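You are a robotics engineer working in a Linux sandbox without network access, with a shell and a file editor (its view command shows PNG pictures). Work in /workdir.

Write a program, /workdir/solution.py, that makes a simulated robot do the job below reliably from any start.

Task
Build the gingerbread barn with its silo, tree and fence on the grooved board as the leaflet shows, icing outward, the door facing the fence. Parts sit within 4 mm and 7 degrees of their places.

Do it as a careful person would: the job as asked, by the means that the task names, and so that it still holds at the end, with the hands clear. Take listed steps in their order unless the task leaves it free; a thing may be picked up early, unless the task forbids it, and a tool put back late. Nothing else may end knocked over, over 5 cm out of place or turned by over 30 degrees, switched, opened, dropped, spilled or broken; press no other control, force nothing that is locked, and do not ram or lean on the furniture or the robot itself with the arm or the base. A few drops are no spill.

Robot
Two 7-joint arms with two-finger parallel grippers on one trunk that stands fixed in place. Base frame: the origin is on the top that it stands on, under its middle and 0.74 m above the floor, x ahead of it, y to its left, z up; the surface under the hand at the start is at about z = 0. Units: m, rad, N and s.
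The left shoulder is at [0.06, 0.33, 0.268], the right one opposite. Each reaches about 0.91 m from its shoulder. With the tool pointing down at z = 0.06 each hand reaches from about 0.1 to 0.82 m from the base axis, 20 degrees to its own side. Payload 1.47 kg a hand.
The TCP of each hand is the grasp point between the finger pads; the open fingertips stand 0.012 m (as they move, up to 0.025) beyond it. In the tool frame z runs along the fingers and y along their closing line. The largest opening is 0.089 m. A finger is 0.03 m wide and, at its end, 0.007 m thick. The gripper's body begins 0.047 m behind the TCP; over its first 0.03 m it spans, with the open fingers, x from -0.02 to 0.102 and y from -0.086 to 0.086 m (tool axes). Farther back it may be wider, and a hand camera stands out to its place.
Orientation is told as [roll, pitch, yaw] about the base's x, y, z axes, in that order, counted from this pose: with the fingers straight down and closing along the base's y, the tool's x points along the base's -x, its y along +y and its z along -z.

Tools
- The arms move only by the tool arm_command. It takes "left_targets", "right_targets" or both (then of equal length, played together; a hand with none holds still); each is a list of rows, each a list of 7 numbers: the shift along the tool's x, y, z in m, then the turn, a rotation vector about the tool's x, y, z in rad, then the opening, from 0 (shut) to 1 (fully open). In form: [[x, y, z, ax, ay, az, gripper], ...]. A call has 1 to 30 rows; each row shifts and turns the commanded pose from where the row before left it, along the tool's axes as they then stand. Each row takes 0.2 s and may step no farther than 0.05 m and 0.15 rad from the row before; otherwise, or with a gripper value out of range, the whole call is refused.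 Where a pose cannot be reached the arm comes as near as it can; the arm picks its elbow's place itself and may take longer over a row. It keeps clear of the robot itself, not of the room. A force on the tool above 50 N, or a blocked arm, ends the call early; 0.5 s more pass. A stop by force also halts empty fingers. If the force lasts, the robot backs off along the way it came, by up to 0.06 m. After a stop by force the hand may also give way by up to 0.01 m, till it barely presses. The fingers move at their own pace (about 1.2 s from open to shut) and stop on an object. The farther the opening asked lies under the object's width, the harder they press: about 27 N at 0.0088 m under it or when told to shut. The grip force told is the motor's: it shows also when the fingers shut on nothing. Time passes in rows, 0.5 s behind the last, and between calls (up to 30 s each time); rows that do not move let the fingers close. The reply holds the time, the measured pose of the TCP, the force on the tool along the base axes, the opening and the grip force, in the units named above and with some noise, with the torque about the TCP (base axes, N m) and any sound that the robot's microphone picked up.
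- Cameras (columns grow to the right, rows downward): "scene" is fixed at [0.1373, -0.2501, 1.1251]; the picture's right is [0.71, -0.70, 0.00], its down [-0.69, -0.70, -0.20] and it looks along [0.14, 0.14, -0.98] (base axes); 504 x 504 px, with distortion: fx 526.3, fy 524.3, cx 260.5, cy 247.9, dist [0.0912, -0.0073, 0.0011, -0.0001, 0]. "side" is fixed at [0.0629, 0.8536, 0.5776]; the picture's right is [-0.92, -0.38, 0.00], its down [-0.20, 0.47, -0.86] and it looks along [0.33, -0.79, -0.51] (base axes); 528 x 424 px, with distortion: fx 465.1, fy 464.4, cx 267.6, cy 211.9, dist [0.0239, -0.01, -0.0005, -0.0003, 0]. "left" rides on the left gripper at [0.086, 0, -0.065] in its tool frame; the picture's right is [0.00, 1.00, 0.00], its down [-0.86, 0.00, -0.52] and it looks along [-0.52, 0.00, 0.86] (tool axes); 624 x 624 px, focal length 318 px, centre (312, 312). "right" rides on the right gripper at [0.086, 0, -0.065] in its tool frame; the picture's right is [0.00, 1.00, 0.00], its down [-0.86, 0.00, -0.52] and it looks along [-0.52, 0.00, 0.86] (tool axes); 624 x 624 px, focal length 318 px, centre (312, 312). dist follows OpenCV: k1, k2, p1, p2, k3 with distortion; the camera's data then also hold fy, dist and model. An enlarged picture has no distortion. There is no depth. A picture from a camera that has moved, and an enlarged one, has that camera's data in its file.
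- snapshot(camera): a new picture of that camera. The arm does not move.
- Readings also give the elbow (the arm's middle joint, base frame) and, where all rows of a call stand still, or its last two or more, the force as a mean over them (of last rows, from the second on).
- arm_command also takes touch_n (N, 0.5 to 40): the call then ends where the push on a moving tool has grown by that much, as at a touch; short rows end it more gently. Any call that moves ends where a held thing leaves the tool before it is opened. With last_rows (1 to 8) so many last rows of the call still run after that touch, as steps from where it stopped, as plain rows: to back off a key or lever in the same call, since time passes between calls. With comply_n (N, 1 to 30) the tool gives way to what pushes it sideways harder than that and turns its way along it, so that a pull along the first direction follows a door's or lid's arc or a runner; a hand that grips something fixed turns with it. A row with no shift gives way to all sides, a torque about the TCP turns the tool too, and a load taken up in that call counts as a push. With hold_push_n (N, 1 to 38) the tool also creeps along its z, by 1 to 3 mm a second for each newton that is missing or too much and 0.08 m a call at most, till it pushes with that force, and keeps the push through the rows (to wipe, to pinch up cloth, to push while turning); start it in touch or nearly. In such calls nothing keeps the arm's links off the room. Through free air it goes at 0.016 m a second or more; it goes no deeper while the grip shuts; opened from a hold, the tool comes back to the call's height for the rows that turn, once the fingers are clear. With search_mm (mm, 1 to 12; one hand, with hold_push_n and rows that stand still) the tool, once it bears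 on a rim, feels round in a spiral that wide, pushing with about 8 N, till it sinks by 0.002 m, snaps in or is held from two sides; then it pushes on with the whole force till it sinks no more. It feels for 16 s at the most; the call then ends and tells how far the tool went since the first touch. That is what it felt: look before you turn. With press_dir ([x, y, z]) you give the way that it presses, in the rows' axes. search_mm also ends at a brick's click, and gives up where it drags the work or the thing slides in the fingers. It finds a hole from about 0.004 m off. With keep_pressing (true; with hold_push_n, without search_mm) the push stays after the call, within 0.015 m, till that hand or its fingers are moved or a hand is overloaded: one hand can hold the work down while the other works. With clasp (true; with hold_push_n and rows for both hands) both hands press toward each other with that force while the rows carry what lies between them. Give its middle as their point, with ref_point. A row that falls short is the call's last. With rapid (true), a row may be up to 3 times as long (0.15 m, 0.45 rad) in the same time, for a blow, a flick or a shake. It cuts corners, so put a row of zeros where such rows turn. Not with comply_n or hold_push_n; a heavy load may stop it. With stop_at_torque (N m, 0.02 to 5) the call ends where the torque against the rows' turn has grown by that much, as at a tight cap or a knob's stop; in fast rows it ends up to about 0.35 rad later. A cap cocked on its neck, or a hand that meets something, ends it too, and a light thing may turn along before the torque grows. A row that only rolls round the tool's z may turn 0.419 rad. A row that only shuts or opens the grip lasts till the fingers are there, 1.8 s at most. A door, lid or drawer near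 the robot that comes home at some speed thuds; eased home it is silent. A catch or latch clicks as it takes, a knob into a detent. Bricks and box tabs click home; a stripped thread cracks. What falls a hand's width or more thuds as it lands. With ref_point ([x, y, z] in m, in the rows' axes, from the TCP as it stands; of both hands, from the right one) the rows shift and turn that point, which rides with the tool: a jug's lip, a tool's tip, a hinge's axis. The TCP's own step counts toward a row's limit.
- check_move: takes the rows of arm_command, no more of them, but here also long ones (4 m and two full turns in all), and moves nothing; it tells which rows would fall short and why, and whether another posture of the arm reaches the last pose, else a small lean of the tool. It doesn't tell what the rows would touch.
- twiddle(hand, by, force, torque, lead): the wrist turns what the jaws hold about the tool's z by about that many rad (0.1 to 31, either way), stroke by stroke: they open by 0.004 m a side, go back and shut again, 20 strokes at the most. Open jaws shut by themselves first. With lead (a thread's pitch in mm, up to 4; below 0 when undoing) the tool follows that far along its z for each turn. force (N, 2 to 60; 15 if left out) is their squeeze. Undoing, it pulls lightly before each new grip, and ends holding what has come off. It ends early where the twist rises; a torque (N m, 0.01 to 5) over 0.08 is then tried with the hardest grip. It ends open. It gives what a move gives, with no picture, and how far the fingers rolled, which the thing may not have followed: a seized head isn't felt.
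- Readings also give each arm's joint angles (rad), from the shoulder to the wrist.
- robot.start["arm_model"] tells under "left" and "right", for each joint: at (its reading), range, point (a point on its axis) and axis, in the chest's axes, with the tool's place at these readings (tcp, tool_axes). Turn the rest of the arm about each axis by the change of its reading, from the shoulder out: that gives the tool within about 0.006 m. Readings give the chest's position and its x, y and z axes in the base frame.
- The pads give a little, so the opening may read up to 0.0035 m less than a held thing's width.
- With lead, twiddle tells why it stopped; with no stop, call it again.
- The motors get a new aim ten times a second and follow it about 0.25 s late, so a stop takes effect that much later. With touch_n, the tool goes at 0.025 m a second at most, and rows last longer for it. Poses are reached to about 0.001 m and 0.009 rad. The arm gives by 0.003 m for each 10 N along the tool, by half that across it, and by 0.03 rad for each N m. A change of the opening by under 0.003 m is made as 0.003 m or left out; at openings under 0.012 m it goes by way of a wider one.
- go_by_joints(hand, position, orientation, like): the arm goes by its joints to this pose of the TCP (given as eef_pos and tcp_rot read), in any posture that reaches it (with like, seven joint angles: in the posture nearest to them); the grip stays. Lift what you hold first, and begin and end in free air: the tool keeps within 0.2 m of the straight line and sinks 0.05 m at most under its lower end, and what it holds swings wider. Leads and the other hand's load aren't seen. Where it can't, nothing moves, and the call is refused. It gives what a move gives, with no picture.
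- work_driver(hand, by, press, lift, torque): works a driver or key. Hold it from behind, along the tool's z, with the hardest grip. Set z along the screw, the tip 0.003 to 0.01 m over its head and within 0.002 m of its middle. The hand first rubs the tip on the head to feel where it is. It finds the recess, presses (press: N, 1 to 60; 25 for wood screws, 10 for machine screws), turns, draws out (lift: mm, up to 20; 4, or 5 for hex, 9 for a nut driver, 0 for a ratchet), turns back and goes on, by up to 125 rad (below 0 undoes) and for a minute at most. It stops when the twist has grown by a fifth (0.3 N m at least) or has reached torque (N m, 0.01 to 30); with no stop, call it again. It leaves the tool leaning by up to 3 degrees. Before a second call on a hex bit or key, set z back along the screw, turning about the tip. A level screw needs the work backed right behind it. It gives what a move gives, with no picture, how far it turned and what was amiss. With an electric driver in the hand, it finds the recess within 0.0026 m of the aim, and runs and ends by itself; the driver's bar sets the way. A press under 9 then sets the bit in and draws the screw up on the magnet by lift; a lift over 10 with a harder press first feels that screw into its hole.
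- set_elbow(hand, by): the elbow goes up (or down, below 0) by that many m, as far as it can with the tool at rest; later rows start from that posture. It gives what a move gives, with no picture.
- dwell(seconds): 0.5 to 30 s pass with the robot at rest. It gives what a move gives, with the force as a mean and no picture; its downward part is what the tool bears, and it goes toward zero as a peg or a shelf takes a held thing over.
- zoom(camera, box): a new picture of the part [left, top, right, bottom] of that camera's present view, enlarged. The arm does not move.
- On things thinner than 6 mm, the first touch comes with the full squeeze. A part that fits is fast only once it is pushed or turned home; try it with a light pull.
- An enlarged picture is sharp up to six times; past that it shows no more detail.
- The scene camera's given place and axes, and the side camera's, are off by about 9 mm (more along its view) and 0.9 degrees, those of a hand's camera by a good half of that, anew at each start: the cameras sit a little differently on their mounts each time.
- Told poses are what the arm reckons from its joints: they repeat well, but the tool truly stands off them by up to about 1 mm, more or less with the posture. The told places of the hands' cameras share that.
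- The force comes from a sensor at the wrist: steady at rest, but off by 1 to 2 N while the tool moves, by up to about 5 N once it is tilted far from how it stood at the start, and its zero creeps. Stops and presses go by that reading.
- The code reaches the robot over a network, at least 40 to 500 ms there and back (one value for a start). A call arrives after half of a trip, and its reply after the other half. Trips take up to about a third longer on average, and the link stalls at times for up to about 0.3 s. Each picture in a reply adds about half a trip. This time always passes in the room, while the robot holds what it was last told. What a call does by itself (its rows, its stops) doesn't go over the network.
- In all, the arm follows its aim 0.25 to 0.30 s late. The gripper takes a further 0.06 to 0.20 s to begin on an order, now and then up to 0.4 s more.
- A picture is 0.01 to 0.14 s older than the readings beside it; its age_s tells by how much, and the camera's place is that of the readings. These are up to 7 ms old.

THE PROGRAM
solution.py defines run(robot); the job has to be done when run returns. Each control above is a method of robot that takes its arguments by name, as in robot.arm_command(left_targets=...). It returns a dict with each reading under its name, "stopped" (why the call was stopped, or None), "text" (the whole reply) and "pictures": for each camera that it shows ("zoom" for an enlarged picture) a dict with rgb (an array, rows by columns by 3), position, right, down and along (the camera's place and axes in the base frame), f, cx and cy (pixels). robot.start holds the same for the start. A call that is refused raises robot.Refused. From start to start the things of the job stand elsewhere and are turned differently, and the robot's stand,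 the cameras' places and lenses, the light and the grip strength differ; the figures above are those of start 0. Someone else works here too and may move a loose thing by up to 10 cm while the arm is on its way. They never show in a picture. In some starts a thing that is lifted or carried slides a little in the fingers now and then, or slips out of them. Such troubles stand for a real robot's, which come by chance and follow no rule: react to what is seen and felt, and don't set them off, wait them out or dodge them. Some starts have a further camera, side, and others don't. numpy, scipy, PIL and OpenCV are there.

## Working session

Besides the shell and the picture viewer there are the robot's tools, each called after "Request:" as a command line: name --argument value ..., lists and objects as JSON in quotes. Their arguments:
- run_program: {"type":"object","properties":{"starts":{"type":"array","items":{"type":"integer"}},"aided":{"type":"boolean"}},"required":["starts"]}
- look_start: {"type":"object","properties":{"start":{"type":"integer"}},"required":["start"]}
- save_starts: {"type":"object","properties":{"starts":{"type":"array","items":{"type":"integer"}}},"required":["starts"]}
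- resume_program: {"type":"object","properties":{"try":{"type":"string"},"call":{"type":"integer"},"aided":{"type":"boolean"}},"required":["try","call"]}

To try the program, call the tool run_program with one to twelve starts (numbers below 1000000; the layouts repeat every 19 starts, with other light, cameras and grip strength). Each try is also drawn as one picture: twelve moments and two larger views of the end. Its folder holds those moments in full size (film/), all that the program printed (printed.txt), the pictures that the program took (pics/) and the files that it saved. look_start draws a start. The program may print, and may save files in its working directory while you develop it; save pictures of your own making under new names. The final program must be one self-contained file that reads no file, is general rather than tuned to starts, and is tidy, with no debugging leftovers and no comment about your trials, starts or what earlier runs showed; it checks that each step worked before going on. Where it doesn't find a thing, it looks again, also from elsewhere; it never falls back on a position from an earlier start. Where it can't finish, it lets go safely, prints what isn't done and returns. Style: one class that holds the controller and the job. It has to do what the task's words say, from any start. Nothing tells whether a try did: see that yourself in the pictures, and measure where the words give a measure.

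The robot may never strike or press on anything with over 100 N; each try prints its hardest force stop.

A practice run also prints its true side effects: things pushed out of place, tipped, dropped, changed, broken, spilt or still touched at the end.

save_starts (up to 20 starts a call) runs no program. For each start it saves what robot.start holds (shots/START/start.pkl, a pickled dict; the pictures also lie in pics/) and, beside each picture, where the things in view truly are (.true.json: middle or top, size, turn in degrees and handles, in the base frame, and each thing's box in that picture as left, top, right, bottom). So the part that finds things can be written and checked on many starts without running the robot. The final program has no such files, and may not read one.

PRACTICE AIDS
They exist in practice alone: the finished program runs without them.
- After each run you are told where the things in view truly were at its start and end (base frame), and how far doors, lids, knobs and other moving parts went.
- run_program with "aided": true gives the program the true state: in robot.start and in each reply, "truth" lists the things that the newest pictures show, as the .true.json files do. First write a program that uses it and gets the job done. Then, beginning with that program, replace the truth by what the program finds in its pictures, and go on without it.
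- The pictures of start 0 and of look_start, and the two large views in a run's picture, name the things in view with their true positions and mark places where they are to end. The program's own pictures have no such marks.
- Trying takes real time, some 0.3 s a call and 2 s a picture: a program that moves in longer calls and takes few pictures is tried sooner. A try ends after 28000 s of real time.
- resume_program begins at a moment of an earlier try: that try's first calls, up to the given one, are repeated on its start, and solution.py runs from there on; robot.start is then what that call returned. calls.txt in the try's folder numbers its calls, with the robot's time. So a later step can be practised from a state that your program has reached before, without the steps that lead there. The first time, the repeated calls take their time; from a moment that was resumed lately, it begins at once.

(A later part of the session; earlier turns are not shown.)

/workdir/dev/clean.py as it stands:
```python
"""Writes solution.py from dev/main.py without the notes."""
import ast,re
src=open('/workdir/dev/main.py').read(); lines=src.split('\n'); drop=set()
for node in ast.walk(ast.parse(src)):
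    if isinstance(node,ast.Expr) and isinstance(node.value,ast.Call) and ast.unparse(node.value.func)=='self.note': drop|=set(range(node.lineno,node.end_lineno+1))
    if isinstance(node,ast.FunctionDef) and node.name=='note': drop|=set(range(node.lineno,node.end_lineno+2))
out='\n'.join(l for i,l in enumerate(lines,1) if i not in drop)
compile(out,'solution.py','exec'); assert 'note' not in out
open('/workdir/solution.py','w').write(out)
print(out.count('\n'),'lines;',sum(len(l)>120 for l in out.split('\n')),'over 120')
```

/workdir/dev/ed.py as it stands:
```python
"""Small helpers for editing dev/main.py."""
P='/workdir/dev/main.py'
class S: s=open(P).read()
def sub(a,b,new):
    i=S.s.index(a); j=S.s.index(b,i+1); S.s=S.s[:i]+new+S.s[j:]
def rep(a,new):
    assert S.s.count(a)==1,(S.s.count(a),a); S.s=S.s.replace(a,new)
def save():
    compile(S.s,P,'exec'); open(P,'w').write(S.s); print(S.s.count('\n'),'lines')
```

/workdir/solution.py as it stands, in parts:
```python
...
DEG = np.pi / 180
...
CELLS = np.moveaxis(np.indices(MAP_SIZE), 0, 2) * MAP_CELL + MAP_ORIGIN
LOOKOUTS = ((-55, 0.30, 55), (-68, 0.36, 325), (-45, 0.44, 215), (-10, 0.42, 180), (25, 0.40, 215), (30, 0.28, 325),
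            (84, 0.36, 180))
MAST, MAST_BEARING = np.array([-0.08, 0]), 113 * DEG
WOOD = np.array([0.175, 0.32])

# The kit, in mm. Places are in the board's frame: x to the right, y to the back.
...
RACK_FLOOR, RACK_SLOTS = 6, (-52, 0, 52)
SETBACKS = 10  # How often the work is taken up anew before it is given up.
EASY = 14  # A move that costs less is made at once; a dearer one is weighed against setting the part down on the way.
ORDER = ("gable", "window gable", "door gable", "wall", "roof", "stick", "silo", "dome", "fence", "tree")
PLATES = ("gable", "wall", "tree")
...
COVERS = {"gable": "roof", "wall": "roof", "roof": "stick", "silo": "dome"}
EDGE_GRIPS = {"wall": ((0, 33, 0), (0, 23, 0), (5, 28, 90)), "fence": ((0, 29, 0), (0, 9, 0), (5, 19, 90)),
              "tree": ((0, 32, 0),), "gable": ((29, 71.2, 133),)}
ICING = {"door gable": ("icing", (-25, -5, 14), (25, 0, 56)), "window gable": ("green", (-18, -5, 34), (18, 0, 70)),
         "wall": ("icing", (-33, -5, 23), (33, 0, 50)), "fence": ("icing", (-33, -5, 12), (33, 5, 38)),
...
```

```bash
cd /workdir; python3 - <<'E'
import sys; sys.path.insert(0,'dev')
from ed import *
rep('''SETBACKS = 10  # How often the work is taken up anew before it is given up.
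EASY = 14  # A move that costs less is made at once; a dearer one is weighed against setting the part down on the way.
''','')
rep('''LOOKOUTS = (''','''# Posts from which a hand looks over the table: the arm's azimuth in degrees, its reach, and the wrist's angle.
LOOKOUTS = (''')
rep('''MAST, MAST_BEARING = np.array([-0.08, 0]), 113 * DEG
WOOD = np.array([0.175, 0.32])
''','''MAST, MAST_BEARING = np.array([-0.08, 0]), 113 * DEG  # The robot's own mast, and its bearing from a shoulder.
WOOD = np.array([0.175, 0.32])  # The chroma of the table's top.
SETBACKS = 10  # How often the work is taken up before it is given up.
EASY = 14  # A move that costs less is made at once; a dearer one is weighed against setting the part down on the way.
''')
rep('''EDGE_GRIPS = {''','''# Where a plate that lies flat may be taken by its edges: x, z and the direction in its face.
EDGE_GRIPS = {''')
rep('''ICING = {''','''# The colour of a part's decoration, and two corners of the box in which it lies.
ICING = {''')
save()
E
python3 dev/clean.py; cp solution.py dev/clean_v2.py
```

```text
1629 lines
1604 lines; 0 over 120
```

Request:
run_program --starts '[80,81,82,84,85,86,87,135]'

```text
start 80: the program ran to its end; ended at 1001 s after 582 calls; force stops 0; side effects: none; picture: runs/057_start80/film.png
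truly, at the start (base frame, m): grooved cake board middle [0.291, 0.204, 0.01], turned 87.0 degrees; door gable middle [0.406, 0.431, 0.055], turned -96.0 degrees; window gable middle [0.286, -0.052, 0.055], turned -124.0 degrees; gingerbread wall middle [0.354, 0.437, 0.034], turned -96.0 degrees; gingerbread roof middle [0.276, 0.613, 0.012], turned -7.0 degrees; gingerbread wall middle [0.243, -0.023, 0.034], turned -124.0 degrees; gingerbread roof middle [0.366, -0.241, 0.012], turned 25.0 degrees; peppermint stick middle [0.393, 0.617, 0.02], turned -154.0 degrees; gingerbread silo middle [0.471, -0.078, 0.043], turned 55.0 degrees; candy dome middle [0.227, -0.263, 0.015], turned 147.0 degrees; gingerbread tree middle [0.199, 0.005, 0.044], turned -124.0 degrees; gingerbread fence middle [0.302, 0.442, 0.025], turned -96.0 degrees; gingerbread leaflet middle [0.609, 0.198, 0.133], turned -97.0 degrees; biscuit rest middle [0.243, -0.023, 0.009], turned -124.0 degrees; mixing bowl middle [0.585, -0.3, 0.058], turned -90.0 degrees; biscuit rest middle [0.354, 0.437, 0.009], turned -96.0 degrees
truly, at the end (base frame, m): grooved cake board middle [0.291, 0.204, 0.01], turned 87.0 degrees; door gable middle [0.312, 0.165, 0.057], turned 87.0 degrees; window gable middle [0.218, 0.17, 0.057], turned -93.0 degrees; gingerbread wall middle [0.267, 0.21, 0.036], turned 177.0 degrees; gingerbread roof middle [0.263, 0.132, 0.092], turned -93.0 degrees; gingerbread wall middle [0.263, 0.126, 0.036], turned -3.0 degrees; gingerbread roof middle [0.267, 0.203, 0.092], turned -93.0 degrees; peppermint stick middle [0.265, 0.168, 0.113], turned -93.0 degrees; gingerbread silo middle [0.249, 0.281, 0.051], turned -144.0 degrees; candy dome middle [0.249, 0.281, 0.102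], turned 71.0 degrees; gingerbread tree middle [0.336, 0.278, 0.046], turned -93.0 degrees; gingerbread fence middle [0.361, 0.162, 0.027], turned -93.0 degrees
The barn is built.

start 81: the program ran to its end; ended at 829 s after 485 calls; force stops 0; side effects: none; picture: runs/057_start81/film.png
truly, at the start (base frame, m): grooved cake board middle [0.339, 0.101, 0.01], turned -97.0 degrees; door gable middle [0.477, 0.331, 0.055], turned -88.0 degrees; window gable middle [0.352, -0.115, 0.055], turned -90.0 degrees; gingerbread wall middle [0.425, 0.329, 0.034], turned -88.0 degrees; gingerbread roof middle [0.257, 0.437, 0.012], turned 54.0 degrees; gingerbread wall middle [0.3, -0.115, 0.034], turned -90.0 degrees; gingerbread roof middle [0.45, -0.157, 0.012], turned -151.0 degrees; peppermint stick middle [0.376, 0.483, 0.02], turned 179.0 degrees; gingerbread silo middle [0.286, -0.335, 0.043], turned 111.0 degrees; candy dome middle [0.179, -0.029, 0.015], turned 73.0 degrees; gingerbread tree middle [0.248, -0.115, 0.044], turned -90.0 degrees; gingerbread fence middle [0.373, 0.328, 0.025], turned -88.0 degrees; biscuit rest middle [0.425, 0.329, 0.009], turned -88.0 degrees; candy rest middle [0.376, 0.483, 0.01], turned -91.0 degrees; enamel dough pan middle [0.585, 0.6, 0.038], turned -90.0 degrees; biscuit rest middle [0.3, -0.115, 0.009], turned -90.0 degrees
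truly, at the end (base frame, m): grooved cake board middle [0.339, 0.101, 0.01], turned -97.0 degrees; door gable middle [0.321, 0.142, 0.057], turned -97.0 degrees; window gable middle [0.414, 0.131, 0.057], turned 83.0 degrees; gingerbread wall middle [0.372, 0.178, 0.036], turned 173.0 degrees; gingerbread roof middle [0.372, 0.171, 0.092], turned -97.0 degrees; gingerbread wall middle [0.362, 0.095, 0.036], turned -7.0 degrees; gingerbread roof middle [0.364, 0.101, 0.092], turned -97.0 degrees; peppermint stick middle [0.367, 0.136, 0.113], turned -97.0 degrees; gingerbread silo middle [0.376, 0.022, 0.051], turned 158.0 degrees; candy dome middle [0.376, 0.022, 0.102], turned 96.0 degrees; gingerbread tree middle [0.29, 0.031, 0.046], turned -97.0 degrees; gingerbread fence middle [0.271, 0.147, 0.027], turned 83.0 degrees
The barn is built.

start 82: the program ran to its end; ended at 1611 s after 837 calls; force stops 0; side effects: none; picture: runs/057_start82/film.png
truly, at the start (base frame, m): grooved cake board middle [0.231, 0.137, 0.01], turned 84.0 degrees; door gable middle [0.328, 0.377, 0.055], turned -74.0 degrees; window gable middle [0.405, -0.07, 0.055], turned -87.0 degrees; gingerbread wall middle [0.278, 0.362, 0.034], turned -74.0 degrees; gingerbread roof middle [0.441, 0.318, 0.012], turned -14.0 degrees; gingerbread wall middle [0.353, -0.072, 0.034], turned -87.0 degrees; gingerbread roof middle [0.177, -0.239, 0.012], turned 75.0 degrees; peppermint stick middle [0.325, 0.58, 0.02], turned 177.0 degrees; gingerbread silo middle [0.122, -0.126, 0.043], turned -9.0 degrees; candy dome middle [0.41, -0.313, 0.015], turned -119.0 degrees; gingerbread tree middle [0.301, -0.075, 0.044], turned -87.0 degrees; gingerbread fence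 middle [0.228, 0.348, 0.025], turned -74.0 degrees; gingerbread leaflet middle [0.626, 0.125, 0.133], turned -88.0 degrees; biscuit rest middle [0.353, -0.072, 0.009], turned -87.0 degrees; biscuit rest middle [0.278, 0.362, 0.009], turned -74.0 degrees; mixing bowl middle [0.585, -0.35, 0.058], turned -90.0 degrees
truly, at the end (base frame, m): grooved cake board middle [0.231, 0.137, 0.01], turned 84.0 degrees; door gable middle [0.251, 0.097, 0.057], turned 84.0 degrees; window gable middle [0.157, 0.106, 0.057], turned -95.0 degrees; gingerbread wall middle [0.208, 0.142, 0.036], turned 175.0 degrees; gingerbread roof middle [0.209, 0.136, 0.092], turned -96.0 degrees; gingerbread wall middle [0.2, 0.06, 0.036], turned -6.0 degrees; gingerbread roof middle [0.2, 0.066, 0.092], turned 84.0 degrees; peppermint stick middle [0.203, 0.101, 0.113], turned 84.0 degrees; gingerbread silo middle [0.192, 0.215, 0.051], turned -69.0 degrees; candy dome middle [0.193, 0.215, 0.102], turned 45.0 degrees; gingerbread tree middle [0.278, 0.209, 0.046], turned -95.0 degrees; gingerbread fence middle [0.299, 0.092, 0.027], turned -96.0 degrees
Setback: the left hand did not arrive (stopped in row 6 (left hand): the held thing left the tool; the commanded pose is now the measured one).
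Setback: the right hand did not arrive (stopped in row 15 (right hand): the held thing left the tool; the commanded pose is now the measured one).
The barn is built.

start 84: the program ran to its end; ended at 1032 s after 588 calls; force stops 0; side effects: none; picture: runs/057_start84/film.png
truly, at the start (base frame, m): grooved cake board middle [0.349, 0.171, 0.01], turned -7.0 degrees; door gable middle [0.326, 0.388, 0.055], turned -115.0 degrees; window gable middle [0.364, -0.081, 0.055], turned -98.0 degrees; gingerbread wall middle [0.279, 0.41, 0.034], turned -115.0 degrees; gingerbread roof middle [0.263, 0.583, 0.012], turned 148.0 degrees; gingerbread wall middle [0.313, -0.074, 0.034], turned -98.0 degrees; gingerbread roof middle [0.162, -0.237, 0.012], turned -10.0 degrees; peppermint stick middle [0.406, 0.564, 0.02], turned -163.0 degrees; gingerbread silo middle [0.515, -0.119, 0.043], turned 21.0 degrees; candy dome middle [0.432, -0.05, 0.015], turned -125.0 degrees; gingerbread tree middle [0.261, -0.066, 0.044], turned -98.0 degrees; gingerbread fence middle [0.232, 0.432, 0.025], turned -115.0 degrees; biscuit rest middle [0.313, -0.074, 0.009], turned -98.0 degrees; gingerbread leaflet middle [0.63, 0.153, 0.133], turned -92.0 degrees; candy rest middle [0.406, 0.564, 0.01], turned -73.0 degrees; mixing bowl middle [0.585, -0.35, 0.058], turned -90.0 degrees
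truly, at the end (base frame, m): grooved cake board middle [0.349, 0.171, 0.01], turned -7.0 degrees; door gable middle [0.309, 0.153, 0.057], turned -7.0 degrees; window gable middle [0.321, 0.246, 0.057], turned 173.0 degrees; gingerbread wall middle [0.274, 0.205, 0.036], turned -97.0 degrees; gingerbread roof middle [0.28, 0.202, 0.092], turned -7.0 degrees; gingerbread wall middle [0.356, 0.194, 0.036], turned 83.0 degrees; gingerbread roof middle [0.35, 0.196, 0.092], turned 173.0 degrees; peppermint stick middle [0.315, 0.199, 0.113], turned -7.0 degrees; gingerbread silo middle [0.428, 0.207, 0.051], turned 48.0 degrees; candy dome middle [0.428, 0.207, 0.102], turned -96.0 degrees; gingerbread tree middle [0.42, 0.121, 0.046], turned -7.0 degrees; gingerbread fence middle [0.303, 0.104, 0.027], turned 173.0 degrees
Setback: the fingers missed the roof.
The barn is built.

start 85: the program ran to its end; ended at 1110 s after 606 calls; force stops 0; side effects: none; picture: runs/057_start85/film.png
truly, at the start (base frame, m): grooved cake board middle [0.283, 0.128, 0.01], turned 10.0 degrees; door gable middle [0.271, 0.371, 0.055], turned -66.0 degrees; window gable middle [0.275, -0.067, 0.055], turned -86.0 degrees; gingerbread wall middle [0.223, 0.349, 0.034], turned -66.0 degrees; gingerbread roof middle [0.276, 0.597, 0.012], turned -73.0 degrees; gingerbread wall middle [0.223, -0.07, 0.034], turned -86.0 degrees; gingerbread roof middle [0.271, -0.294, 0.012], turned 117.0 degrees; peppermint stick middle [0.381, 0.439, 0.02], turned 157.0 degrees; gingerbread silo middle [0.5, -0.088, 0.043], turned 123.0 degrees; candy dome middle [0.506, -0.182, 0.015], turned 79.0 degrees; gingerbread tree middle [0.171, -0.074, 0.044], turned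 -86.0 degrees; gingerbread fence middle [0.176, 0.328, 0.025], turned -66.0 degrees; gingerbread leaflet middle [0.567, 0.247, 0.133], turned -94.0 degrees; mixing bowl middle [0.585, -0.35, 0.058], turned -90.0 degrees; biscuit rest middle [0.223, -0.07, 0.009], turned -86.0 degrees; biscuit rest middle [0.223, 0.349, 0.009], turned -66.0 degrees
truly, at the end (base frame, m): grooved cake board middle [0.283, 0.128, 0.01], turned 10.0 degrees; door gable middle [0.249, 0.098, 0.057], turned 10.0 degrees; window gable middle [0.233, 0.192, 0.057], turned -170.0 degrees; gingerbread wall middle [0.283, 0.152, 0.036], turned 99.0 degrees; gingerbread roof middle [0.276, 0.15, 0.092], turned -170.0 degrees; gingerbread wall middle [0.2, 0.138, 0.036], turned -81.0 degrees; gingerbread roof middle [0.206, 0.141, 0.092], turned 10.0 degrees; peppermint stick middle [0.241, 0.145, 0.113], turned -170.0 degrees; gingerbread silo middle [0.348, 0.185, 0.051], turned 155.0 degrees; candy dome middle [0.348, 0.185, 0.102], turned 130.0 degrees; gingerbread tree middle [0.364, 0.101, 0.046], turned 10.0 degrees; gingerbread fence middle [0.258, 0.05, 0.027], turned -170.0 degrees
The barn is built.

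start 86: the program ran to its end; ended at 1376 s after 616 calls; force stops 0; side effects: none; picture: runs/057_start86/film.png
truly, at the start (base frame, m): grooved cake board middle [0.405, 0.042, 0.01], turned -87.0 degrees; door gable middle [0.227, 0.181, 0.055], turned -68.0 degrees; window gable middle [0.233, -0.115, 0.055], turned -114.0 degrees; gingerbread wall middle [0.179, 0.161, 0.034], turned -68.0 degrees; gingerbread roof middle [0.273, 0.495, 0.012], turned -132.0 degrees; gingerbread wall middle [0.186, -0.094, 0.034], turned -114.0 degrees; gingerbread roof middle [0.326, -0.481, 0.012], turned 2.0 degrees; peppermint stick middle [0.394, 0.413, 0.02], turned -161.0 degrees; gingerbread silo middle [0.387, -0.253, 0.043], turned 123.0 degrees; candy dome middle [0.396, -0.173, 0.015], turned 44.0 degrees; gingerbread tree middle [0.138, -0.073, 0.044], turned -114.0 degrees; gingerbread fence middle [0.131, 0.142, 0.025], turned -68.0 degrees; mixing bowl middle [0.585, -0.45, 0.058], turned -90.0 degrees; gingerbread leaflet middle [0.629, 0.049, 0.133], turned -90.0 degrees; biscuit rest middle [0.179, 0.161, 0.009], turned -68.0 degrees; biscuit rest middle [0.186, -0.094, 0.009], turned -114.0 degrees
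truly, at the end (base frame, m): grooved cake board middle [0.405, 0.042, 0.01], turned -87.0 degrees; door gable middle [0.38, 0.079, 0.057], turned -87.0 degrees; window gable middle [0.474, 0.085, 0.057], turned 93.0 degrees; gingerbread wall middle [0.428, 0.041, 0.036], turned 3.0 degrees; gingerbread roof middle [0.424, 0.117, 0.092], turned 93.0 degrees; gingerbread wall middle [0.425, 0.123, 0.036], turned -176.0 degrees; gingerbread roof middle [0.429, 0.047, 0.092], turned 93.0 degrees; peppermint stick middle [0.427, 0.082, 0.113], turned 93.0 degrees; gingerbread silo middle [0.456, -0.029, 0.051], turned 160.0 degrees; candy dome middle [0.456, -0.028, 0.102], turned 68.0 degrees; gingerbread tree middle [0.369, -0.035, 0.046], turned -87.0 degrees; gingerbread fence middle [0.331, 0.076, 0.027], turned -87.0 degrees
Setback: the dome is not where it was.
The barn is built.

start 87: the program ran to its end; ended at 895 s after 516 calls; force stops 0; side effects: none; picture: runs/057_start87/film.png
truly, at the start (base frame, m): grooved cake board middle [0.235, 0.149, 0.01], turned -81.0 degrees; door gable middle [0.296, 0.397, 0.055], turned -96.0 degrees; window gable middle [0.247, -0.115, 0.055], turned -112.0 degrees; gingerbread wall middle [0.244, 0.403, 0.034], turned -96.0 degrees; gingerbread roof middle [0.17, 0.579, 0.012], turned 138.0 degrees; gingerbread wall middle [0.199, -0.096, 0.034], turned -112.0 degrees; gingerbread roof middle [0.249, -0.252, 0.012], turned -54.0 degrees; peppermint stick middle [0.292, 0.548, 0.02], turned -154.0 degrees; gingerbread silo middle [0.405, 0.055, 0.043], turned -108.0 degrees; candy dome middle [0.36, -0.026, 0.015], turned 126.0 degrees; gingerbread tree middle [0.151, -0.076, 0.044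], turned -112.0 degrees; gingerbread fence middle [0.192, 0.408, 0.025], turned -96.0 degrees; gingerbread leaflet middle [0.573, 0.186, 0.133], turned -88.0 degrees; biscuit rest middle [0.244, 0.403, 0.009], turned -96.0 degrees; biscuit rest middle [0.199, -0.096, 0.009], turned -112.0 degrees; candy rest middle [0.292, 0.548, 0.01], turned -64.0 degrees
truly, at the end (base frame, m): grooved cake board middle [0.235, 0.149, 0.01], turned -81.0 degrees; door gable middle [0.206, 0.182, 0.057], turned -81.0 degrees; window gable middle [0.299, 0.198, 0.057], turned 99.0 degrees; gingerbread wall middle [0.246, 0.231, 0.036], turned -171.0 degrees; gingerbread roof middle [0.248, 0.225, 0.092], turned 100.0 degrees; gingerbread wall middle [0.259, 0.15, 0.036], turned 9.0 degrees; gingerbread roof middle [0.258, 0.155, 0.092], turned -80.0 degrees; peppermint stick middle [0.252, 0.19, 0.113], turned 100.0 degrees; gingerbread silo middle [0.292, 0.083, 0.051], turned -96.0 degrees; candy dome middle [0.292, 0.083, 0.102], turned 133.0 degrees; gingerbread tree middle [0.207, 0.067, 0.046], turned -81.0 degrees; gingerbread fence middle [0.158, 0.176, 0.027], turned -81.0 degrees
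The barn is built.

start 135: the program ran to its end; ended at 1219 s after 640 calls; force stops 0; side effects: none; picture: runs/057_start135/film.png
truly, at the start (base frame, m): grooved cake board middle [0.228, -0.262, 0.01], turned 92.0 degrees; door gable middle [0.35, -0.072, 0.055], turned -87.0 degrees; window gable middle [0.275, -0.496, 0.055], turned -79.0 degrees; gingerbread wall middle [0.298, -0.075, 0.034], turned -87.0 degrees; gingerbread roof middle [0.428, 0.073, 0.012], turned -89.0 degrees; gingerbread wall middle [0.224, -0.506, 0.034], turned -79.0 degrees; gingerbread roof middle [-0.007, -0.501, 0.012], turned -162.0 degrees; peppermint stick middle [0.241, 0.062, 0.02], turned -177.0 degrees; gingerbread silo middle [-0.036, -0.274, 0.043], turned -50.0 degrees; candy dome middle [0.231, -0.684, 0.015], turned 15.0 degrees; gingerbread tree middle [0.172, -0.516, 0.044], turned -79.0 degrees; gingerbread fence middle [0.246, -0.077, 0.025], turned -87.0 degrees; gingerbread leaflet middle [0.508, -0.23, 0.133], turned -91.0 degrees; biscuit rest middle [0.298, -0.075, 0.009], turned -87.0 degrees; candy rest middle [0.241, 0.062, 0.01], turned -87.0 degrees
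truly, at the end (base frame, m): grooved cake board middle [0.228, -0.262, 0.01], turned 92.0 degrees; door gable middle [0.254, -0.299, 0.057], turned 92.0 degrees; window gable middle [0.159, -0.303, 0.057], turned -88.0 degrees; gingerbread wall middle [0.204, -0.259, 0.036], turned -178.0 degrees; gingerbread roof middle [0.205, -0.265, 0.092], turned -88.0 degrees; gingerbread wall middle [0.208, -0.343, 0.036], turned 3.0 degrees; gingerbread roof middle [0.208, -0.336, 0.092], turned -88.0 degrees; peppermint stick middle [0.206, -0.301, 0.113], turned 92.0 degrees; gingerbread silo middle [0.18, -0.189, 0.051], turned -146.0 degrees; candy dome middle [0.179, -0.19, 0.102], turned 145.0 degrees; gingerbread tree middle [0.266, -0.185, 0.046], turned 92.0 degrees; gingerbread fence middle [0.302, -0.297, 0.027], turned -88.0 degrees
The barn is built.
```

```bash
cd /workdir; python3 dev/measure.py <<'E'
80|291 204 87|312 165 57 87|218 170 57 -93|267 210 36 177|263 126 36 -3|263 132 92 -93|267 203 92 -93|265 168 113 -93|249 281 51 0|249 281 102 0|336 278 46 -93|361 162 27 -93
81|339 101 -97|321 142 57 -97|414 131 57 83|372 178 36 173|362 95 36 -7|372 171 92 -97|364 101 92 -97|367 136 113 -97|376 22 51 0|376 22 102 0|290 31 46 -97|271 147 27 83
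82|231 137 84|251 97 57 84|157 106 57 -95|208 142 36 175|200 60 36 -6|209 136 92 -96|200 66 92 84|203 101 113 84|192 215 51 0|193 215 102 0|278 209 46 -95|299 92 27 -96
84|349 171 -7|309 153 57 -7|321 246 57 173|274 205 36 -97|356 194 36 83|280 202 92 -7|350 196 92 173|315 199 113 -7|428 207 51 0|428 207 102 0|420 121 46 -7|303 104 27 173
85|283 128 10|249 98 57 10|233 192 57 -170|283 152 36 99|200 138 36 -81|276 150 92 -170|206 141 92 10|241 145 113 -170|348 185 51 0|348 185 102 0|364 101 46 10|258 50 27 -170
86|405 42 -87|380 79 57 -87|474 85 57 93|428 41 36 3|425 123 36 -176|424 117 92 93|429 47 92 93|427 82 113 93|456 -29 51 0|456 -28 102 0|369 -35 46 -87|331 76 27 -87
87|235 149 -81|206 182 57 -81|299 198 57 99|246 231 36 -171|259 150 36 9|248 225 92 100|258 155 92 -80|252 190 113 100|292 83 51 0|292 83 102 0|207 67 46 -81|158 176 27 -81
135|228 -262 92|254 -299 57 92|159 -303 57 -88|204 -259 36 -178|208 -343 36 3|205 -265 92 -88|208 -336 92 -88|206 -301 113 92|180 -189 51 0|179 -190 102 0|266 -185 46 92|302 -297 27 -88
E
```

```text
80 11 parts; worst 1.0 mm (wall), 0 deg (door)
81 11 parts; worst 1.0 mm (window), 0 deg (door)
82 11 parts; worst 2.3 mm (roof), 1 deg (window)
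84 11 parts; worst 1.9 mm (roof), 0 deg (door)
85 11 parts; worst 2.2 mm (roof), 1 deg (wall)
86 11 parts; worst 2.0 mm (dome), 1 deg (wall)
87 11 parts; worst 1.0 mm (wall), 1 deg (roof)
135 11 parts; worst 1.4 mm (door), 1 deg (wall)
```

View /workdir/runs/057_start82/film.png

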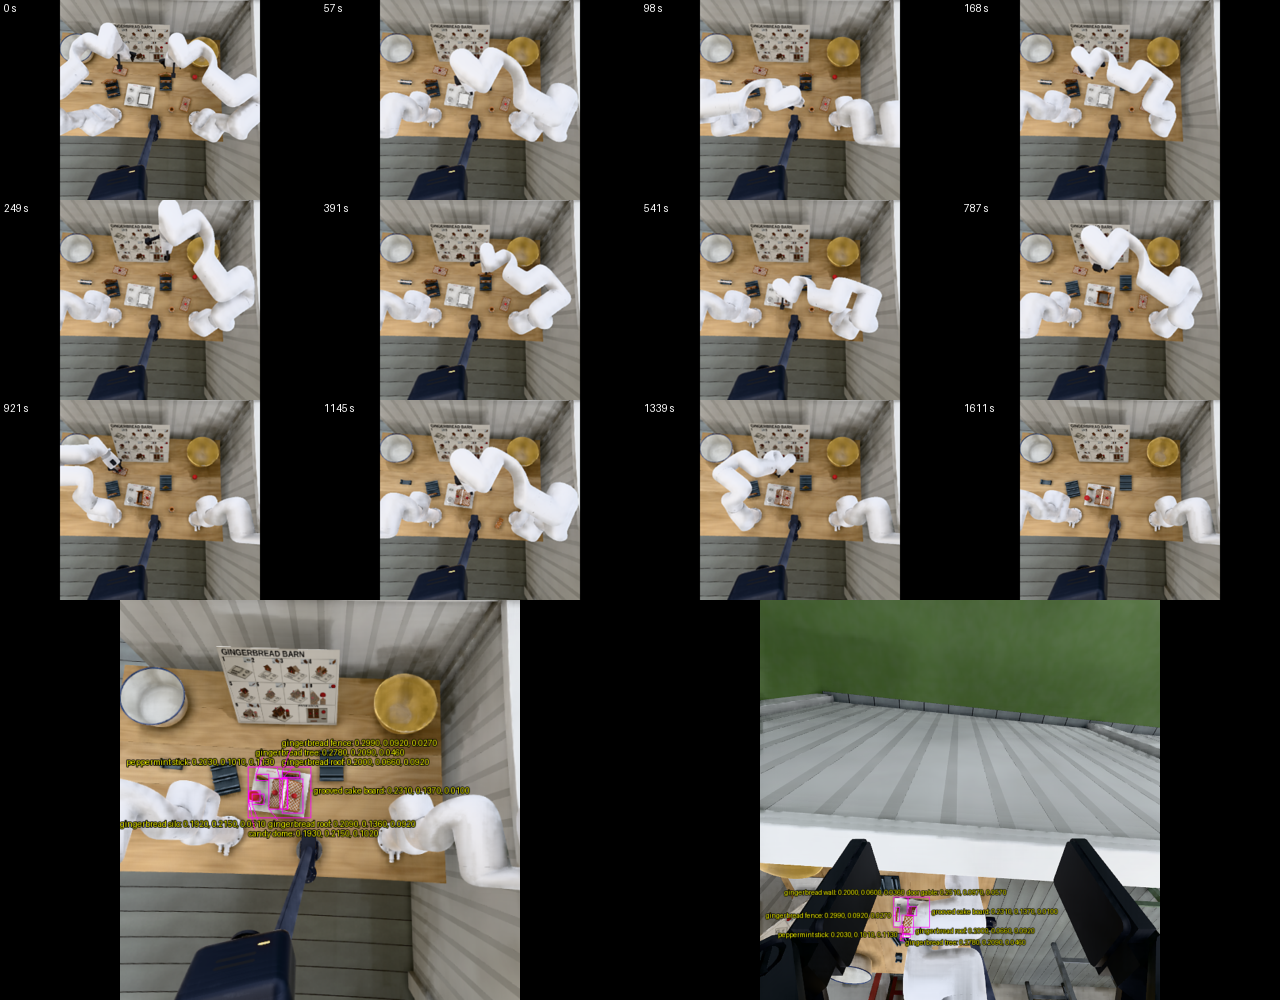

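Request:
run_program --starts '[88,89,90,91,92,93,94,95]'

```text
start 88: the program ran to its end; ended at 971 s after 545 calls; force stops 0; side effects: none; picture: runs/058_start88/film.png
truly, at the start (base frame, m): grooved cake board middle [0.401, 0.165, 0.01], turned -96.0 degrees; door gable middle [0.421, 0.372, 0.055], turned -93.0 degrees; window gable middle [0.347, -0.071, 0.055], turned -81.0 degrees; gingerbread wall middle [0.369, 0.375, 0.034], turned -93.0 degrees; gingerbread roof middle [0.207, 0.144, 0.012], turned 41.0 degrees; gingerbread wall middle [0.295, -0.08, 0.034], turned -81.0 degrees; gingerbread roof middle [0.266, -0.259, 0.012], turned -172.0 degrees; peppermint stick middle [0.313, 0.518, 0.02], turned -156.0 degrees; gingerbread silo middle [0.422, -0.268, 0.043], turned 120.0 degrees; candy dome middle [0.432, -0.029, 0.015], turned -114.0 degrees; gingerbread tree middle [0.244, -0.089, 0.044], turned -81.0 degrees; gingerbread fence middle [0.317, 0.378, 0.025], turned -93.0 degrees; gingerbread leaflet middle [0.628, 0.203, 0.133], turned -92.0 degrees; biscuit rest middle [0.369, 0.375, 0.009], turned -93.0 degrees; biscuit rest middle [0.295, -0.08, 0.009], turned -81.0 degrees; candy rest middle [0.313, 0.518, 0.01], turned -66.0 degrees
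truly, at the end (base frame, m): grooved cake board middle [0.401, 0.165, 0.01], turned -96.0 degrees; door gable middle [0.382, 0.205, 0.057], turned -95.0 degrees; window gable middle [0.475, 0.196, 0.057], turned 85.0 degrees; gingerbread wall middle [0.425, 0.16, 0.036], turned -6.0 degrees; gingerbread roof middle [0.432, 0.236, 0.092], turned 84.0 degrees; gingerbread wall middle [0.433, 0.242, 0.036], turned 175.0 degrees; gingerbread roof middle [0.424, 0.165, 0.092], turned -96.0 degrees; peppermint stick middle [0.429, 0.201, 0.113], turned 84.0 degrees; gingerbread silo middle [0.44, 0.087, 0.051], turned 162.0 degrees; candy dome middle [0.441, 0.087, 0.102], turned -104.0 degrees; gingerbread tree middle [0.354, 0.093, 0.046], turned -95.0 degrees; gingerbread fence middle [0.333, 0.21, 0.027], turned 84.0 degrees
Setback: the fingers missed the roof.
The barn is built.

start 89: the program ran to its end; ended at 941 s after 503 calls; force stops 0; side effects: none; picture: runs/058_start89/film.png
truly, at the start (base frame, m): grooved cake board middle [0.358, 0.217, 0.01], turned -172.0 degrees; door gable middle [0.299, 0.403, 0.055], turned -89.0 degrees; window gable middle [0.233, 0.01, 0.055], turned -69.0 degrees; gingerbread wall middle [0.247, 0.403, 0.034], turned -89.0 degrees; gingerbread roof middle [0.249, 0.562, 0.012], turned 54.0 degrees; gingerbread wall middle [0.185, -0.009, 0.034], turned -69.0 degrees; gingerbread roof middle [0.381, -0.123, 0.012], turned -161.0 degrees; peppermint stick middle [0.492, 0.471, 0.02], turned -175.0 degrees; gingerbread silo middle [0.372, -0.229, 0.043], turned 100.0 degrees; candy dome middle [0.376, -0.004, 0.015], turned -27.0 degrees; gingerbread tree middle [0.137, -0.028, 0.044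], turned -69.0 degrees; gingerbread fence middle [0.195, 0.402, 0.025], turned -89.0 degrees; gingerbread leaflet middle [0.629, 0.19, 0.133], turned -88.0 degrees; mixing bowl middle [0.585, -0.3, 0.058], turned -90.0 degrees; biscuit rest middle [0.247, 0.403, 0.009], turned -89.0 degrees; candy rest middle [0.492, 0.471, 0.01], turned -85.0 degrees
truly, at the end (base frame, m): grooved cake board middle [0.358, 0.217, 0.01], turned -172.0 degrees; door gable middle [0.392, 0.246, 0.057], turned -172.0 degrees; window gable middle [0.406, 0.153, 0.057], turned 8.0 degrees; gingerbread wall middle [0.358, 0.193, 0.036], turned -81.0 degrees; gingerbread roof middle [0.434, 0.204, 0.092], turned -172.0 degrees; gingerbread wall middle [0.441, 0.205, 0.036], turned 98.0 degrees; gingerbread roof middle [0.364, 0.194, 0.092], turned -172.0 degrees; peppermint stick middle [0.399, 0.199, 0.113], turned -172.0 degrees; gingerbread silo middle [0.292, 0.161, 0.051], turned 140.0 degrees; candy dome middle [0.293, 0.161, 0.102], turned -27.0 degrees; gingerbread tree middle [0.277, 0.245, 0.046], turned 8.0 degrees; gingerbread fence middle [0.386, 0.294, 0.027], turned 8.0 degrees
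The barn is built.

start 90: the program ran to its end; ended at 1098 s after 587 calls; force stops 0; side effects: none; picture: runs/058_start90/film.png
truly, at the start (base frame, m): grooved cake board middle [0.252, 0.194, 0.01], turned 165.0 degrees; door gable middle [0.305, 0.414, 0.055], turned -76.0 degrees; window gable middle [0.312, -0.039, 0.055], turned -96.0 degrees; gingerbread wall middle [0.254, 0.402, 0.034], turned -76.0 degrees; gingerbread roof middle [0.144, 0.567, 0.012], turned 165.0 degrees; gingerbread wall middle [0.26, -0.034, 0.034], turned -96.0 degrees; gingerbread roof middle [0.05, -0.199, 0.012], turned -47.0 degrees; peppermint stick middle [0.308, 0.608, 0.02], turned -149.0 degrees; gingerbread silo middle [0.303, -0.185, 0.043], turned 7.0 degrees; candy dome middle [0.416, 0.002, 0.015], turned 24.0 degrees; gingerbread tree middle [0.208, -0.028, 0.044], turned -96.0 degrees; gingerbread fence middle [0.204, 0.389, 0.025], turned -76.0 degrees; gingerbread leaflet middle [0.554, 0.271, 0.133], turned -96.0 degrees; mixing bowl middle [0.535, -0.3, 0.058], turned -90.0 degrees; biscuit rest middle [0.254, 0.402, 0.009], turned -76.0 degrees; candy rest middle [0.308, 0.608, 0.01], turned -59.0 degrees
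truly, at the end (base frame, m): grooved cake board middle [0.252, 0.194, 0.01], turned 165.0 degrees; door gable middle [0.295, 0.206, 0.057], turned 164.0 degrees; window gable middle [0.269, 0.115, 0.057], turned -15.0 degrees; gingerbread wall middle [0.322, 0.149, 0.036], turned 75.0 degrees; gingerbread roof middle [0.316, 0.152, 0.092], turned -16.0 degrees; gingerbread wall middle [0.242, 0.172, 0.036], turned -105.0 degrees; gingerbread roof middle [0.248, 0.169, 0.092], turned 164.0 degrees; peppermint stick middle [0.282, 0.161, 0.113], turned 164.0 degrees; gingerbread silo middle [0.168, 0.169, 0.051], turned 48.0 degrees; candy dome middle [0.168, 0.169, 0.102], turned 52.0 degrees; gingerbread tree middle [0.189, 0.253, 0.046], turned 164.0 degrees; gingerbread fence middle [0.307, 0.254, 0.027], turned -15.0 degrees
The barn is built.

start 91: the program ran to its end; ended at 1052 s after 577 calls; force stops 0; side effects: none; picture: runs/058_start91/film.png
truly, at the start (base frame, m): grooved cake board middle [0.288, 0.147, 0.01], turned -93.0 degrees; door gable middle [0.448, 0.377, 0.055], turned -90.0 degrees; window gable middle [0.27, -0.055, 0.055], turned -97.0 degrees; gingerbread wall middle [0.396, 0.377, 0.034], turned -90.0 degrees; gingerbread roof middle [0.2, 0.548, 0.012], turned -20.0 degrees; gingerbread wall middle [0.218, -0.049, 0.034], turned -97.0 degrees; gingerbread roof middle [0.347, -0.271, 0.012], turned 63.0 degrees; peppermint stick middle [0.303, 0.555, 0.02], turned 160.0 degrees; gingerbread silo middle [0.456, -0.114, 0.043], turned -152.0 degrees; candy dome middle [0.381, -0.051, 0.015], turned 172.0 degrees; gingerbread tree middle [0.167, -0.043, 0.044], turned -97.0 degrees; gingerbread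 fence middle [0.344, 0.377, 0.025], turned -90.0 degrees; gingerbread leaflet middle [0.608, 0.193, 0.133], turned -95.0 degrees; biscuit rest middle [0.396, 0.377, 0.009], turned -90.0 degrees; biscuit rest middle [0.218, -0.049, 0.009], turned -97.0 degrees; enamel dough pan middle [0.585, 0.65, 0.038], turned -90.0 degrees
truly, at the end (base frame, m): grooved cake board middle [0.288, 0.147, 0.01], turned -93.0 degrees; door gable middle [0.267, 0.186, 0.057], turned -93.0 degrees; window gable middle [0.361, 0.182, 0.057], turned 87.0 degrees; gingerbread wall middle [0.316, 0.225, 0.036], turned 177.0 degrees; gingerbread roof middle [0.316, 0.219, 0.092], turned -93.0 degrees; gingerbread wall middle [0.311, 0.142, 0.036], turned -3.0 degrees; gingerbread roof middle [0.311, 0.149, 0.092], turned 87.0 degrees; peppermint stick middle [0.314, 0.184, 0.113], turned -93.0 degrees; gingerbread silo middle [0.33, 0.072, 0.051], turned -130.0 degrees; candy dome middle [0.33, 0.071, 0.102], turned -178.0 degrees; gingerbread tree middle [0.244, 0.073, 0.046], turned -93.0 degrees; gingerbread fence middle [0.218, 0.189, 0.027], turned -93.0 degrees
Setback: the fingers missed the roof.
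The barn is built.

start 92: the program ran to its end; ended at 1204 s after 536 calls; force stops 0; side effects: none; picture: runs/058_start92/film.png
truly, at the start (base frame, m): grooved cake board middle [0.253, 0.035, 0.01], turned 163.0 degrees; door gable middle [0.427, 0.249, 0.055], turned -83.0 degrees; window gable middle [0.357, -0.171, 0.055], turned -90.0 degrees; gingerbread wall middle [0.375, 0.243, 0.034], turned -83.0 degrees; gingerbread roof middle [0.255, 0.418, 0.012], turned 25.0 degrees; gingerbread wall middle [0.305, -0.171, 0.034], turned -90.0 degrees; gingerbread roof middle [0.292, -0.439, 0.012], turned 174.0 degrees; peppermint stick middle [0.377, 0.447, 0.02], turned -178.0 degrees; gingerbread silo middle [0.267, -0.266, 0.043], turned -97.0 degrees; candy dome middle [0.444, -0.136, 0.015], turned 47.0 degrees; gingerbread tree middle [0.253, -0.171, 0.044], turned -90.0 degrees; gingerbread fence middle [0.324, 0.237, 0.025], turned -83.0 degrees; gingerbread leaflet middle [0.62, 0.127, 0.133], turned -85.0 degrees; biscuit rest middle [0.375, 0.243, 0.009], turned -83.0 degrees; biscuit rest middle [0.305, -0.171, 0.009], turned -90.0 degrees; mixing bowl middle [0.585, -0.45, 0.058], turned -90.0 degrees
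truly, at the end (base frame, m): grooved cake board middle [0.253, 0.035, 0.01], turned 163.0 degrees; door gable middle [0.296, 0.046, 0.057], turned 163.0 degrees; window gable middle [0.268, -0.044, 0.057], turned -17.0 degrees; gingerbread wall middle [0.323, -0.011, 0.036], turned 73.0 degrees; gingerbread roof middle [0.248, 0.012, 0.092], turned -17.0 degrees; gingerbread wall middle [0.242, 0.013, 0.036], turned -107.0 degrees; gingerbread roof middle [0.316, -0.01, 0.092], turned -17.0 degrees; peppermint stick middle [0.282, 0.001, 0.113], turned 163.0 degrees; gingerbread silo middle [0.169, 0.013, 0.051], turned -44.0 degrees; candy dome middle [0.169, 0.012, 0.102], turned 104.0 degrees; gingerbread tree middle [0.192, 0.096, 0.046], turned -17.0 degrees; gingerbread fence middle [0.31, 0.093, 0.027], turned -17.0 degrees
The barn is built.

start 93: the program ran to its end; ended at 1189 s after 622 calls; force stops 0; side effects: none; picture: runs/058_start93/film.png
truly, at the start (base frame, m): grooved cake board middle [0.213, 0.078, 0.01], turned -5.0 degrees; door gable middle [0.326, 0.298, 0.055], turned -70.0 degrees; window gable middle [0.335, -0.15, 0.055], turned -115.0 degrees; gingerbread wall middle [0.277, 0.28, 0.034], turned -70.0 degrees; gingerbread roof middle [0.188, 0.558, 0.012], turned -174.0 degrees; gingerbread wall middle [0.287, -0.128, 0.034], turned -115.0 degrees; gingerbread roof middle [0.36, -0.317, 0.012], turned 136.0 degrees; peppermint stick middle [0.413, 0.513, 0.02], turned -155.0 degrees; gingerbread silo middle [0.367, -0.446, 0.043], turned 80.0 degrees; candy dome middle [0.411, -0.12, 0.015], turned 7.0 degrees; gingerbread tree middle [0.24, -0.106, 0.044], turned -115.0 degrees; gingerbread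 fence middle [0.228, 0.263, 0.025], turned -70.0 degrees; gingerbread leaflet middle [0.602, 0.057, 0.133], turned -86.0 degrees; biscuit rest middle [0.287, -0.128, 0.009], turned -115.0 degrees; biscuit rest middle [0.277, 0.28, 0.009], turned -70.0 degrees; mixing bowl middle [0.585, -0.4, 0.058], turned -90.0 degrees
truly, at the end (base frame, m): grooved cake board middle [0.213, 0.078, 0.01], turned -5.0 degrees; door gable middle [0.173, 0.059, 0.057], turned -6.0 degrees; window gable middle [0.182, 0.153, 0.057], turned 175.0 degrees; gingerbread wall middle [0.219, 0.102, 0.036], turned 85.0 degrees; gingerbread roof middle [0.213, 0.103, 0.092], turned -5.0 degrees; gingerbread wall middle [0.136, 0.109, 0.036], turned -95.0 degrees; gingerbread roof middle [0.142, 0.109, 0.092], turned 175.0 degrees; peppermint stick middle [0.177, 0.106, 0.113], turned -5.0 degrees; gingerbread silo middle [0.291, 0.117, 0.051], turned 173.0 degrees; candy dome middle [0.291, 0.117, 0.102], turned 30.0 degrees; gingerbread tree middle [0.285, 0.031, 0.046], turned 175.0 degrees; gingerbread fence middle [0.168, 0.01, 0.027], turned 175.0 degrees
The barn is built.

start 94: the program ran to its end; ended at 1271 s after 693 calls; force stops 0; side effects: none; picture: runs/058_start94/film.png
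truly, at the start (base frame, m): grooved cake board middle [0.308, 0.144, 0.01], turned -84.0 degrees; door gable middle [0.423, 0.386, 0.055], turned -80.0 degrees; window gable middle [0.421, -0.084, 0.055], turned -104.0 degrees; gingerbread wall middle [0.372, 0.376, 0.034], turned -80.0 degrees; gingerbread roof middle [0.055, 0.221, 0.012], turned -89.0 degrees; gingerbread wall middle [0.37, -0.071, 0.034], turned -104.0 degrees; gingerbread roof middle [0.345, -0.272, 0.012], turned 179.0 degrees; peppermint stick middle [0.336, 0.523, 0.02], turned 162.0 degrees; gingerbread silo middle [0.239, -0.021, 0.043], turned -130.0 degrees; candy dome middle [0.158, -0.132, 0.015], turned -168.0 degrees; gingerbread tree middle [0.32, -0.059, 0.044], turned -104.0 degrees; gingerbread fence middle [0.321, 0.367, 0.025], turned -80.0 degrees; biscuit rest middle [0.372, 0.376, 0.009], turned -80.0 degrees; gingerbread leaflet middle [0.576, 0.124, 0.133], turned -88.0 degrees; biscuit rest middle [0.37, -0.071, 0.009], turned -104.0 degrees; candy rest middle [0.336, 0.523, 0.01], turned -108.0 degrees
truly, at the end (base frame, m): grooved cake board middle [0.308, 0.144, 0.01], turned -84.0 degrees; door gable middle [0.282, 0.18, 0.057], turned -85.0 degrees; window gable middle [0.376, 0.188, 0.057], turned 96.0 degrees; gingerbread wall middle [0.333, 0.143, 0.036], turned 5.0 degrees; gingerbread roof middle [0.332, 0.149, 0.092], turned 95.0 degrees; gingerbread wall middle [0.324, 0.225, 0.036], turned -175.0 degrees; gingerbread roof middle [0.326, 0.219, 0.092], turned -85.0 degrees; peppermint stick middle [0.329, 0.184, 0.113], turned 95.0 degrees; gingerbread silo middle [0.362, 0.075, 0.051], turned -132.0 degrees; candy dome middle [0.361, 0.075, 0.102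], turned -131.0 degrees; gingerbread tree middle [0.276, 0.064, 0.046], turned -84.0 degrees; gingerbread fence middle [0.233, 0.175, 0.027], turned 96.0 degrees
Setback: the fingers missed the roof.
Setback: the right hand did not arrive (stopped in row 7 (right hand): the held thing left the tool; the commanded pose is now the measured one).
The barn is built.

start 95: the program ran to its end; ended at 1200 s after 583 calls; force stops 0; side effects: none; picture: runs/058_start95/film.png
truly, at the start (base frame, m): grooved cake board middle [0.315, 0.054, 0.01], turned -83.0 degrees; door gable middle [0.377, 0.279, 0.055], turned -94.0 degrees; window gable middle [0.317, -0.193, 0.055], turned -96.0 degrees; gingerbread wall middle [0.325, 0.282, 0.034], turned -94.0 degrees; gingerbread roof middle [0.103, 0.193, 0.012], turned -34.0 degrees; gingerbread wall middle [0.265, -0.187, 0.034], turned -96.0 degrees; gingerbread roof middle [0.378, -0.464, 0.012], turned -71.0 degrees; peppermint stick middle [0.353, 0.419, 0.02], turned 170.0 degrees; gingerbread silo middle [0.44, -0.202, 0.043], turned -44.0 degrees; candy dome middle [0.435, -0.113, 0.015], turned -171.0 degrees; gingerbread tree middle [0.214, -0.181, 0.044], turned -96.0 degrees; gingerbread fence middle [0.273, 0.286, 0.025], turned -94.0 degrees; gingerbread leaflet middle [0.614, 0.113, 0.133], turned -96.0 degrees; biscuit rest middle [0.325, 0.282, 0.009], turned -94.0 degrees; biscuit rest middle [0.265, -0.187, 0.009], turned -96.0 degrees; candy rest middle [0.353, 0.419, 0.01], turned -100.0 degrees
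truly, at the end (base frame, m): grooved cake board middle [0.315, 0.054, 0.01], turned -83.0 degrees; door gable middle [0.287, 0.089, 0.057], turned -83.0 degrees; window gable middle [0.381, 0.101, 0.057], turned 97.0 degrees; gingerbread wall middle [0.327, 0.135, 0.036], turned -173.0 degrees; gingerbread roof middle [0.341, 0.06, 0.092], turned 97.0 degrees; gingerbread wall middle [0.339, 0.053, 0.036], turned 7.0 degrees; gingerbread roof middle [0.331, 0.13, 0.092], turned 97.0 degrees; peppermint stick middle [0.334, 0.095, 0.113], turned -83.0 degrees; gingerbread silo middle [0.369, -0.014, 0.051], turned -29.0 degrees; candy dome middle [0.369, -0.015, 0.102], turned -143.0 degrees; gingerbread tree middle [0.285, -0.026, 0.046], turned -83.0 degrees; gingerbread fence middle [0.239, 0.082, 0.027], turned 97.0 degrees
The barn is built.
```

```bash
cd /workdir; python3 dev/measure.py <<'E'
88|401 165 -96|382 205 57 -95|475 196 57 85|425 160 36 -6|433 242 36 175|432 236 92 84|424 165 92 -96|429 201 113 84|440 87 51 0|441 87 102 0|354 93 46 -95|333 210 27 84
89|358 217 -172|392 246 57 -172|406 153 57 8|358 193 36 -81|441 205 36 98|434 204 92 -172|364 194 92 -172|399 199 113 -172|292 161 51 0|293 161 102 0|277 245 46 8|386 294 27 8
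90|252 194 165|295 206 57 164|269 115 57 -15|322 149 36 75|242 172 36 -105|316 152 92 -16|248 169 92 164|282 161 113 164|168 169 51 0|168 169 102 0|189 253 46 164|307 254 27 -15
91|288 147 -93|267 186 57 -93|361 182 57 87|316 225 36 177|311 142 36 -3|316 219 92 -93|311 149 92 87|314 184 113 -93|330 72 51 0|330 71 102 0|244 73 46 -93|218 189 27 -93
92|253 35 163|296 46 57 163|268 -44 57 -17|323 -11 36 73|242 13 36 -107|248 12 92 -17|316 -10 92 -17|282 1 113 163|169 13 51 0|169 12 102 0|192 96 46 -17|310 93 27 -17
93|213 78 -5|173 59 57 -6|182 153 57 175|219 102 36 85|136 109 36 -95|213 103 92 -5|142 109 92 175|177 106 113 -5|291 117 51 0|291 117 102 0|285 31 46 175|168 10 27 175
94|308 144 -84|282 180 57 -85|376 188 57 96|333 143 36 5|324 225 36 -175|332 149 92 95|326 219 92 -85|329 184 113 95|362 75 51 0|361 75 102 0|276 64 46 -84|233 175 27 96
95|315 54 -83|287 89 57 -83|381 101 57 97|327 135 36 -173|339 53 36 7|341 60 92 97|331 130 92 97|334 95 113 -83|369 -14 51 0|369 -15 102 0|285 -26 46 -83|239 82 27 97
E
ls runs/058_start94/pics | wc -l; ls runs/058_start94/pics | tail -8
```

```text
88 11 parts; worst 2.1 mm (dome), 1 deg (door)
89 11 parts; worst 2.0 mm (dome), 1 deg (wall)
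90 11 parts; worst 1.4 mm (wall), 1 deg (door)
91 11 parts; worst 1.4 mm (silo), 0 deg (door)
92 11 parts; worst 0.9 mm (roof), 0 deg (door)
93 11 parts; worst 1.1 mm (fence), 1 deg (door)
94 11 parts; worst 1.8 mm (roof), 1 deg (door)
95 11 parts; worst 2.5 mm (roof), 0 deg (door)
324
729_zoom.json
729_zoom.png
741_zoom.json
741_zoom.png
744_zoom.json
744_zoom.png
747_zoom.json
747_zoom.png
```

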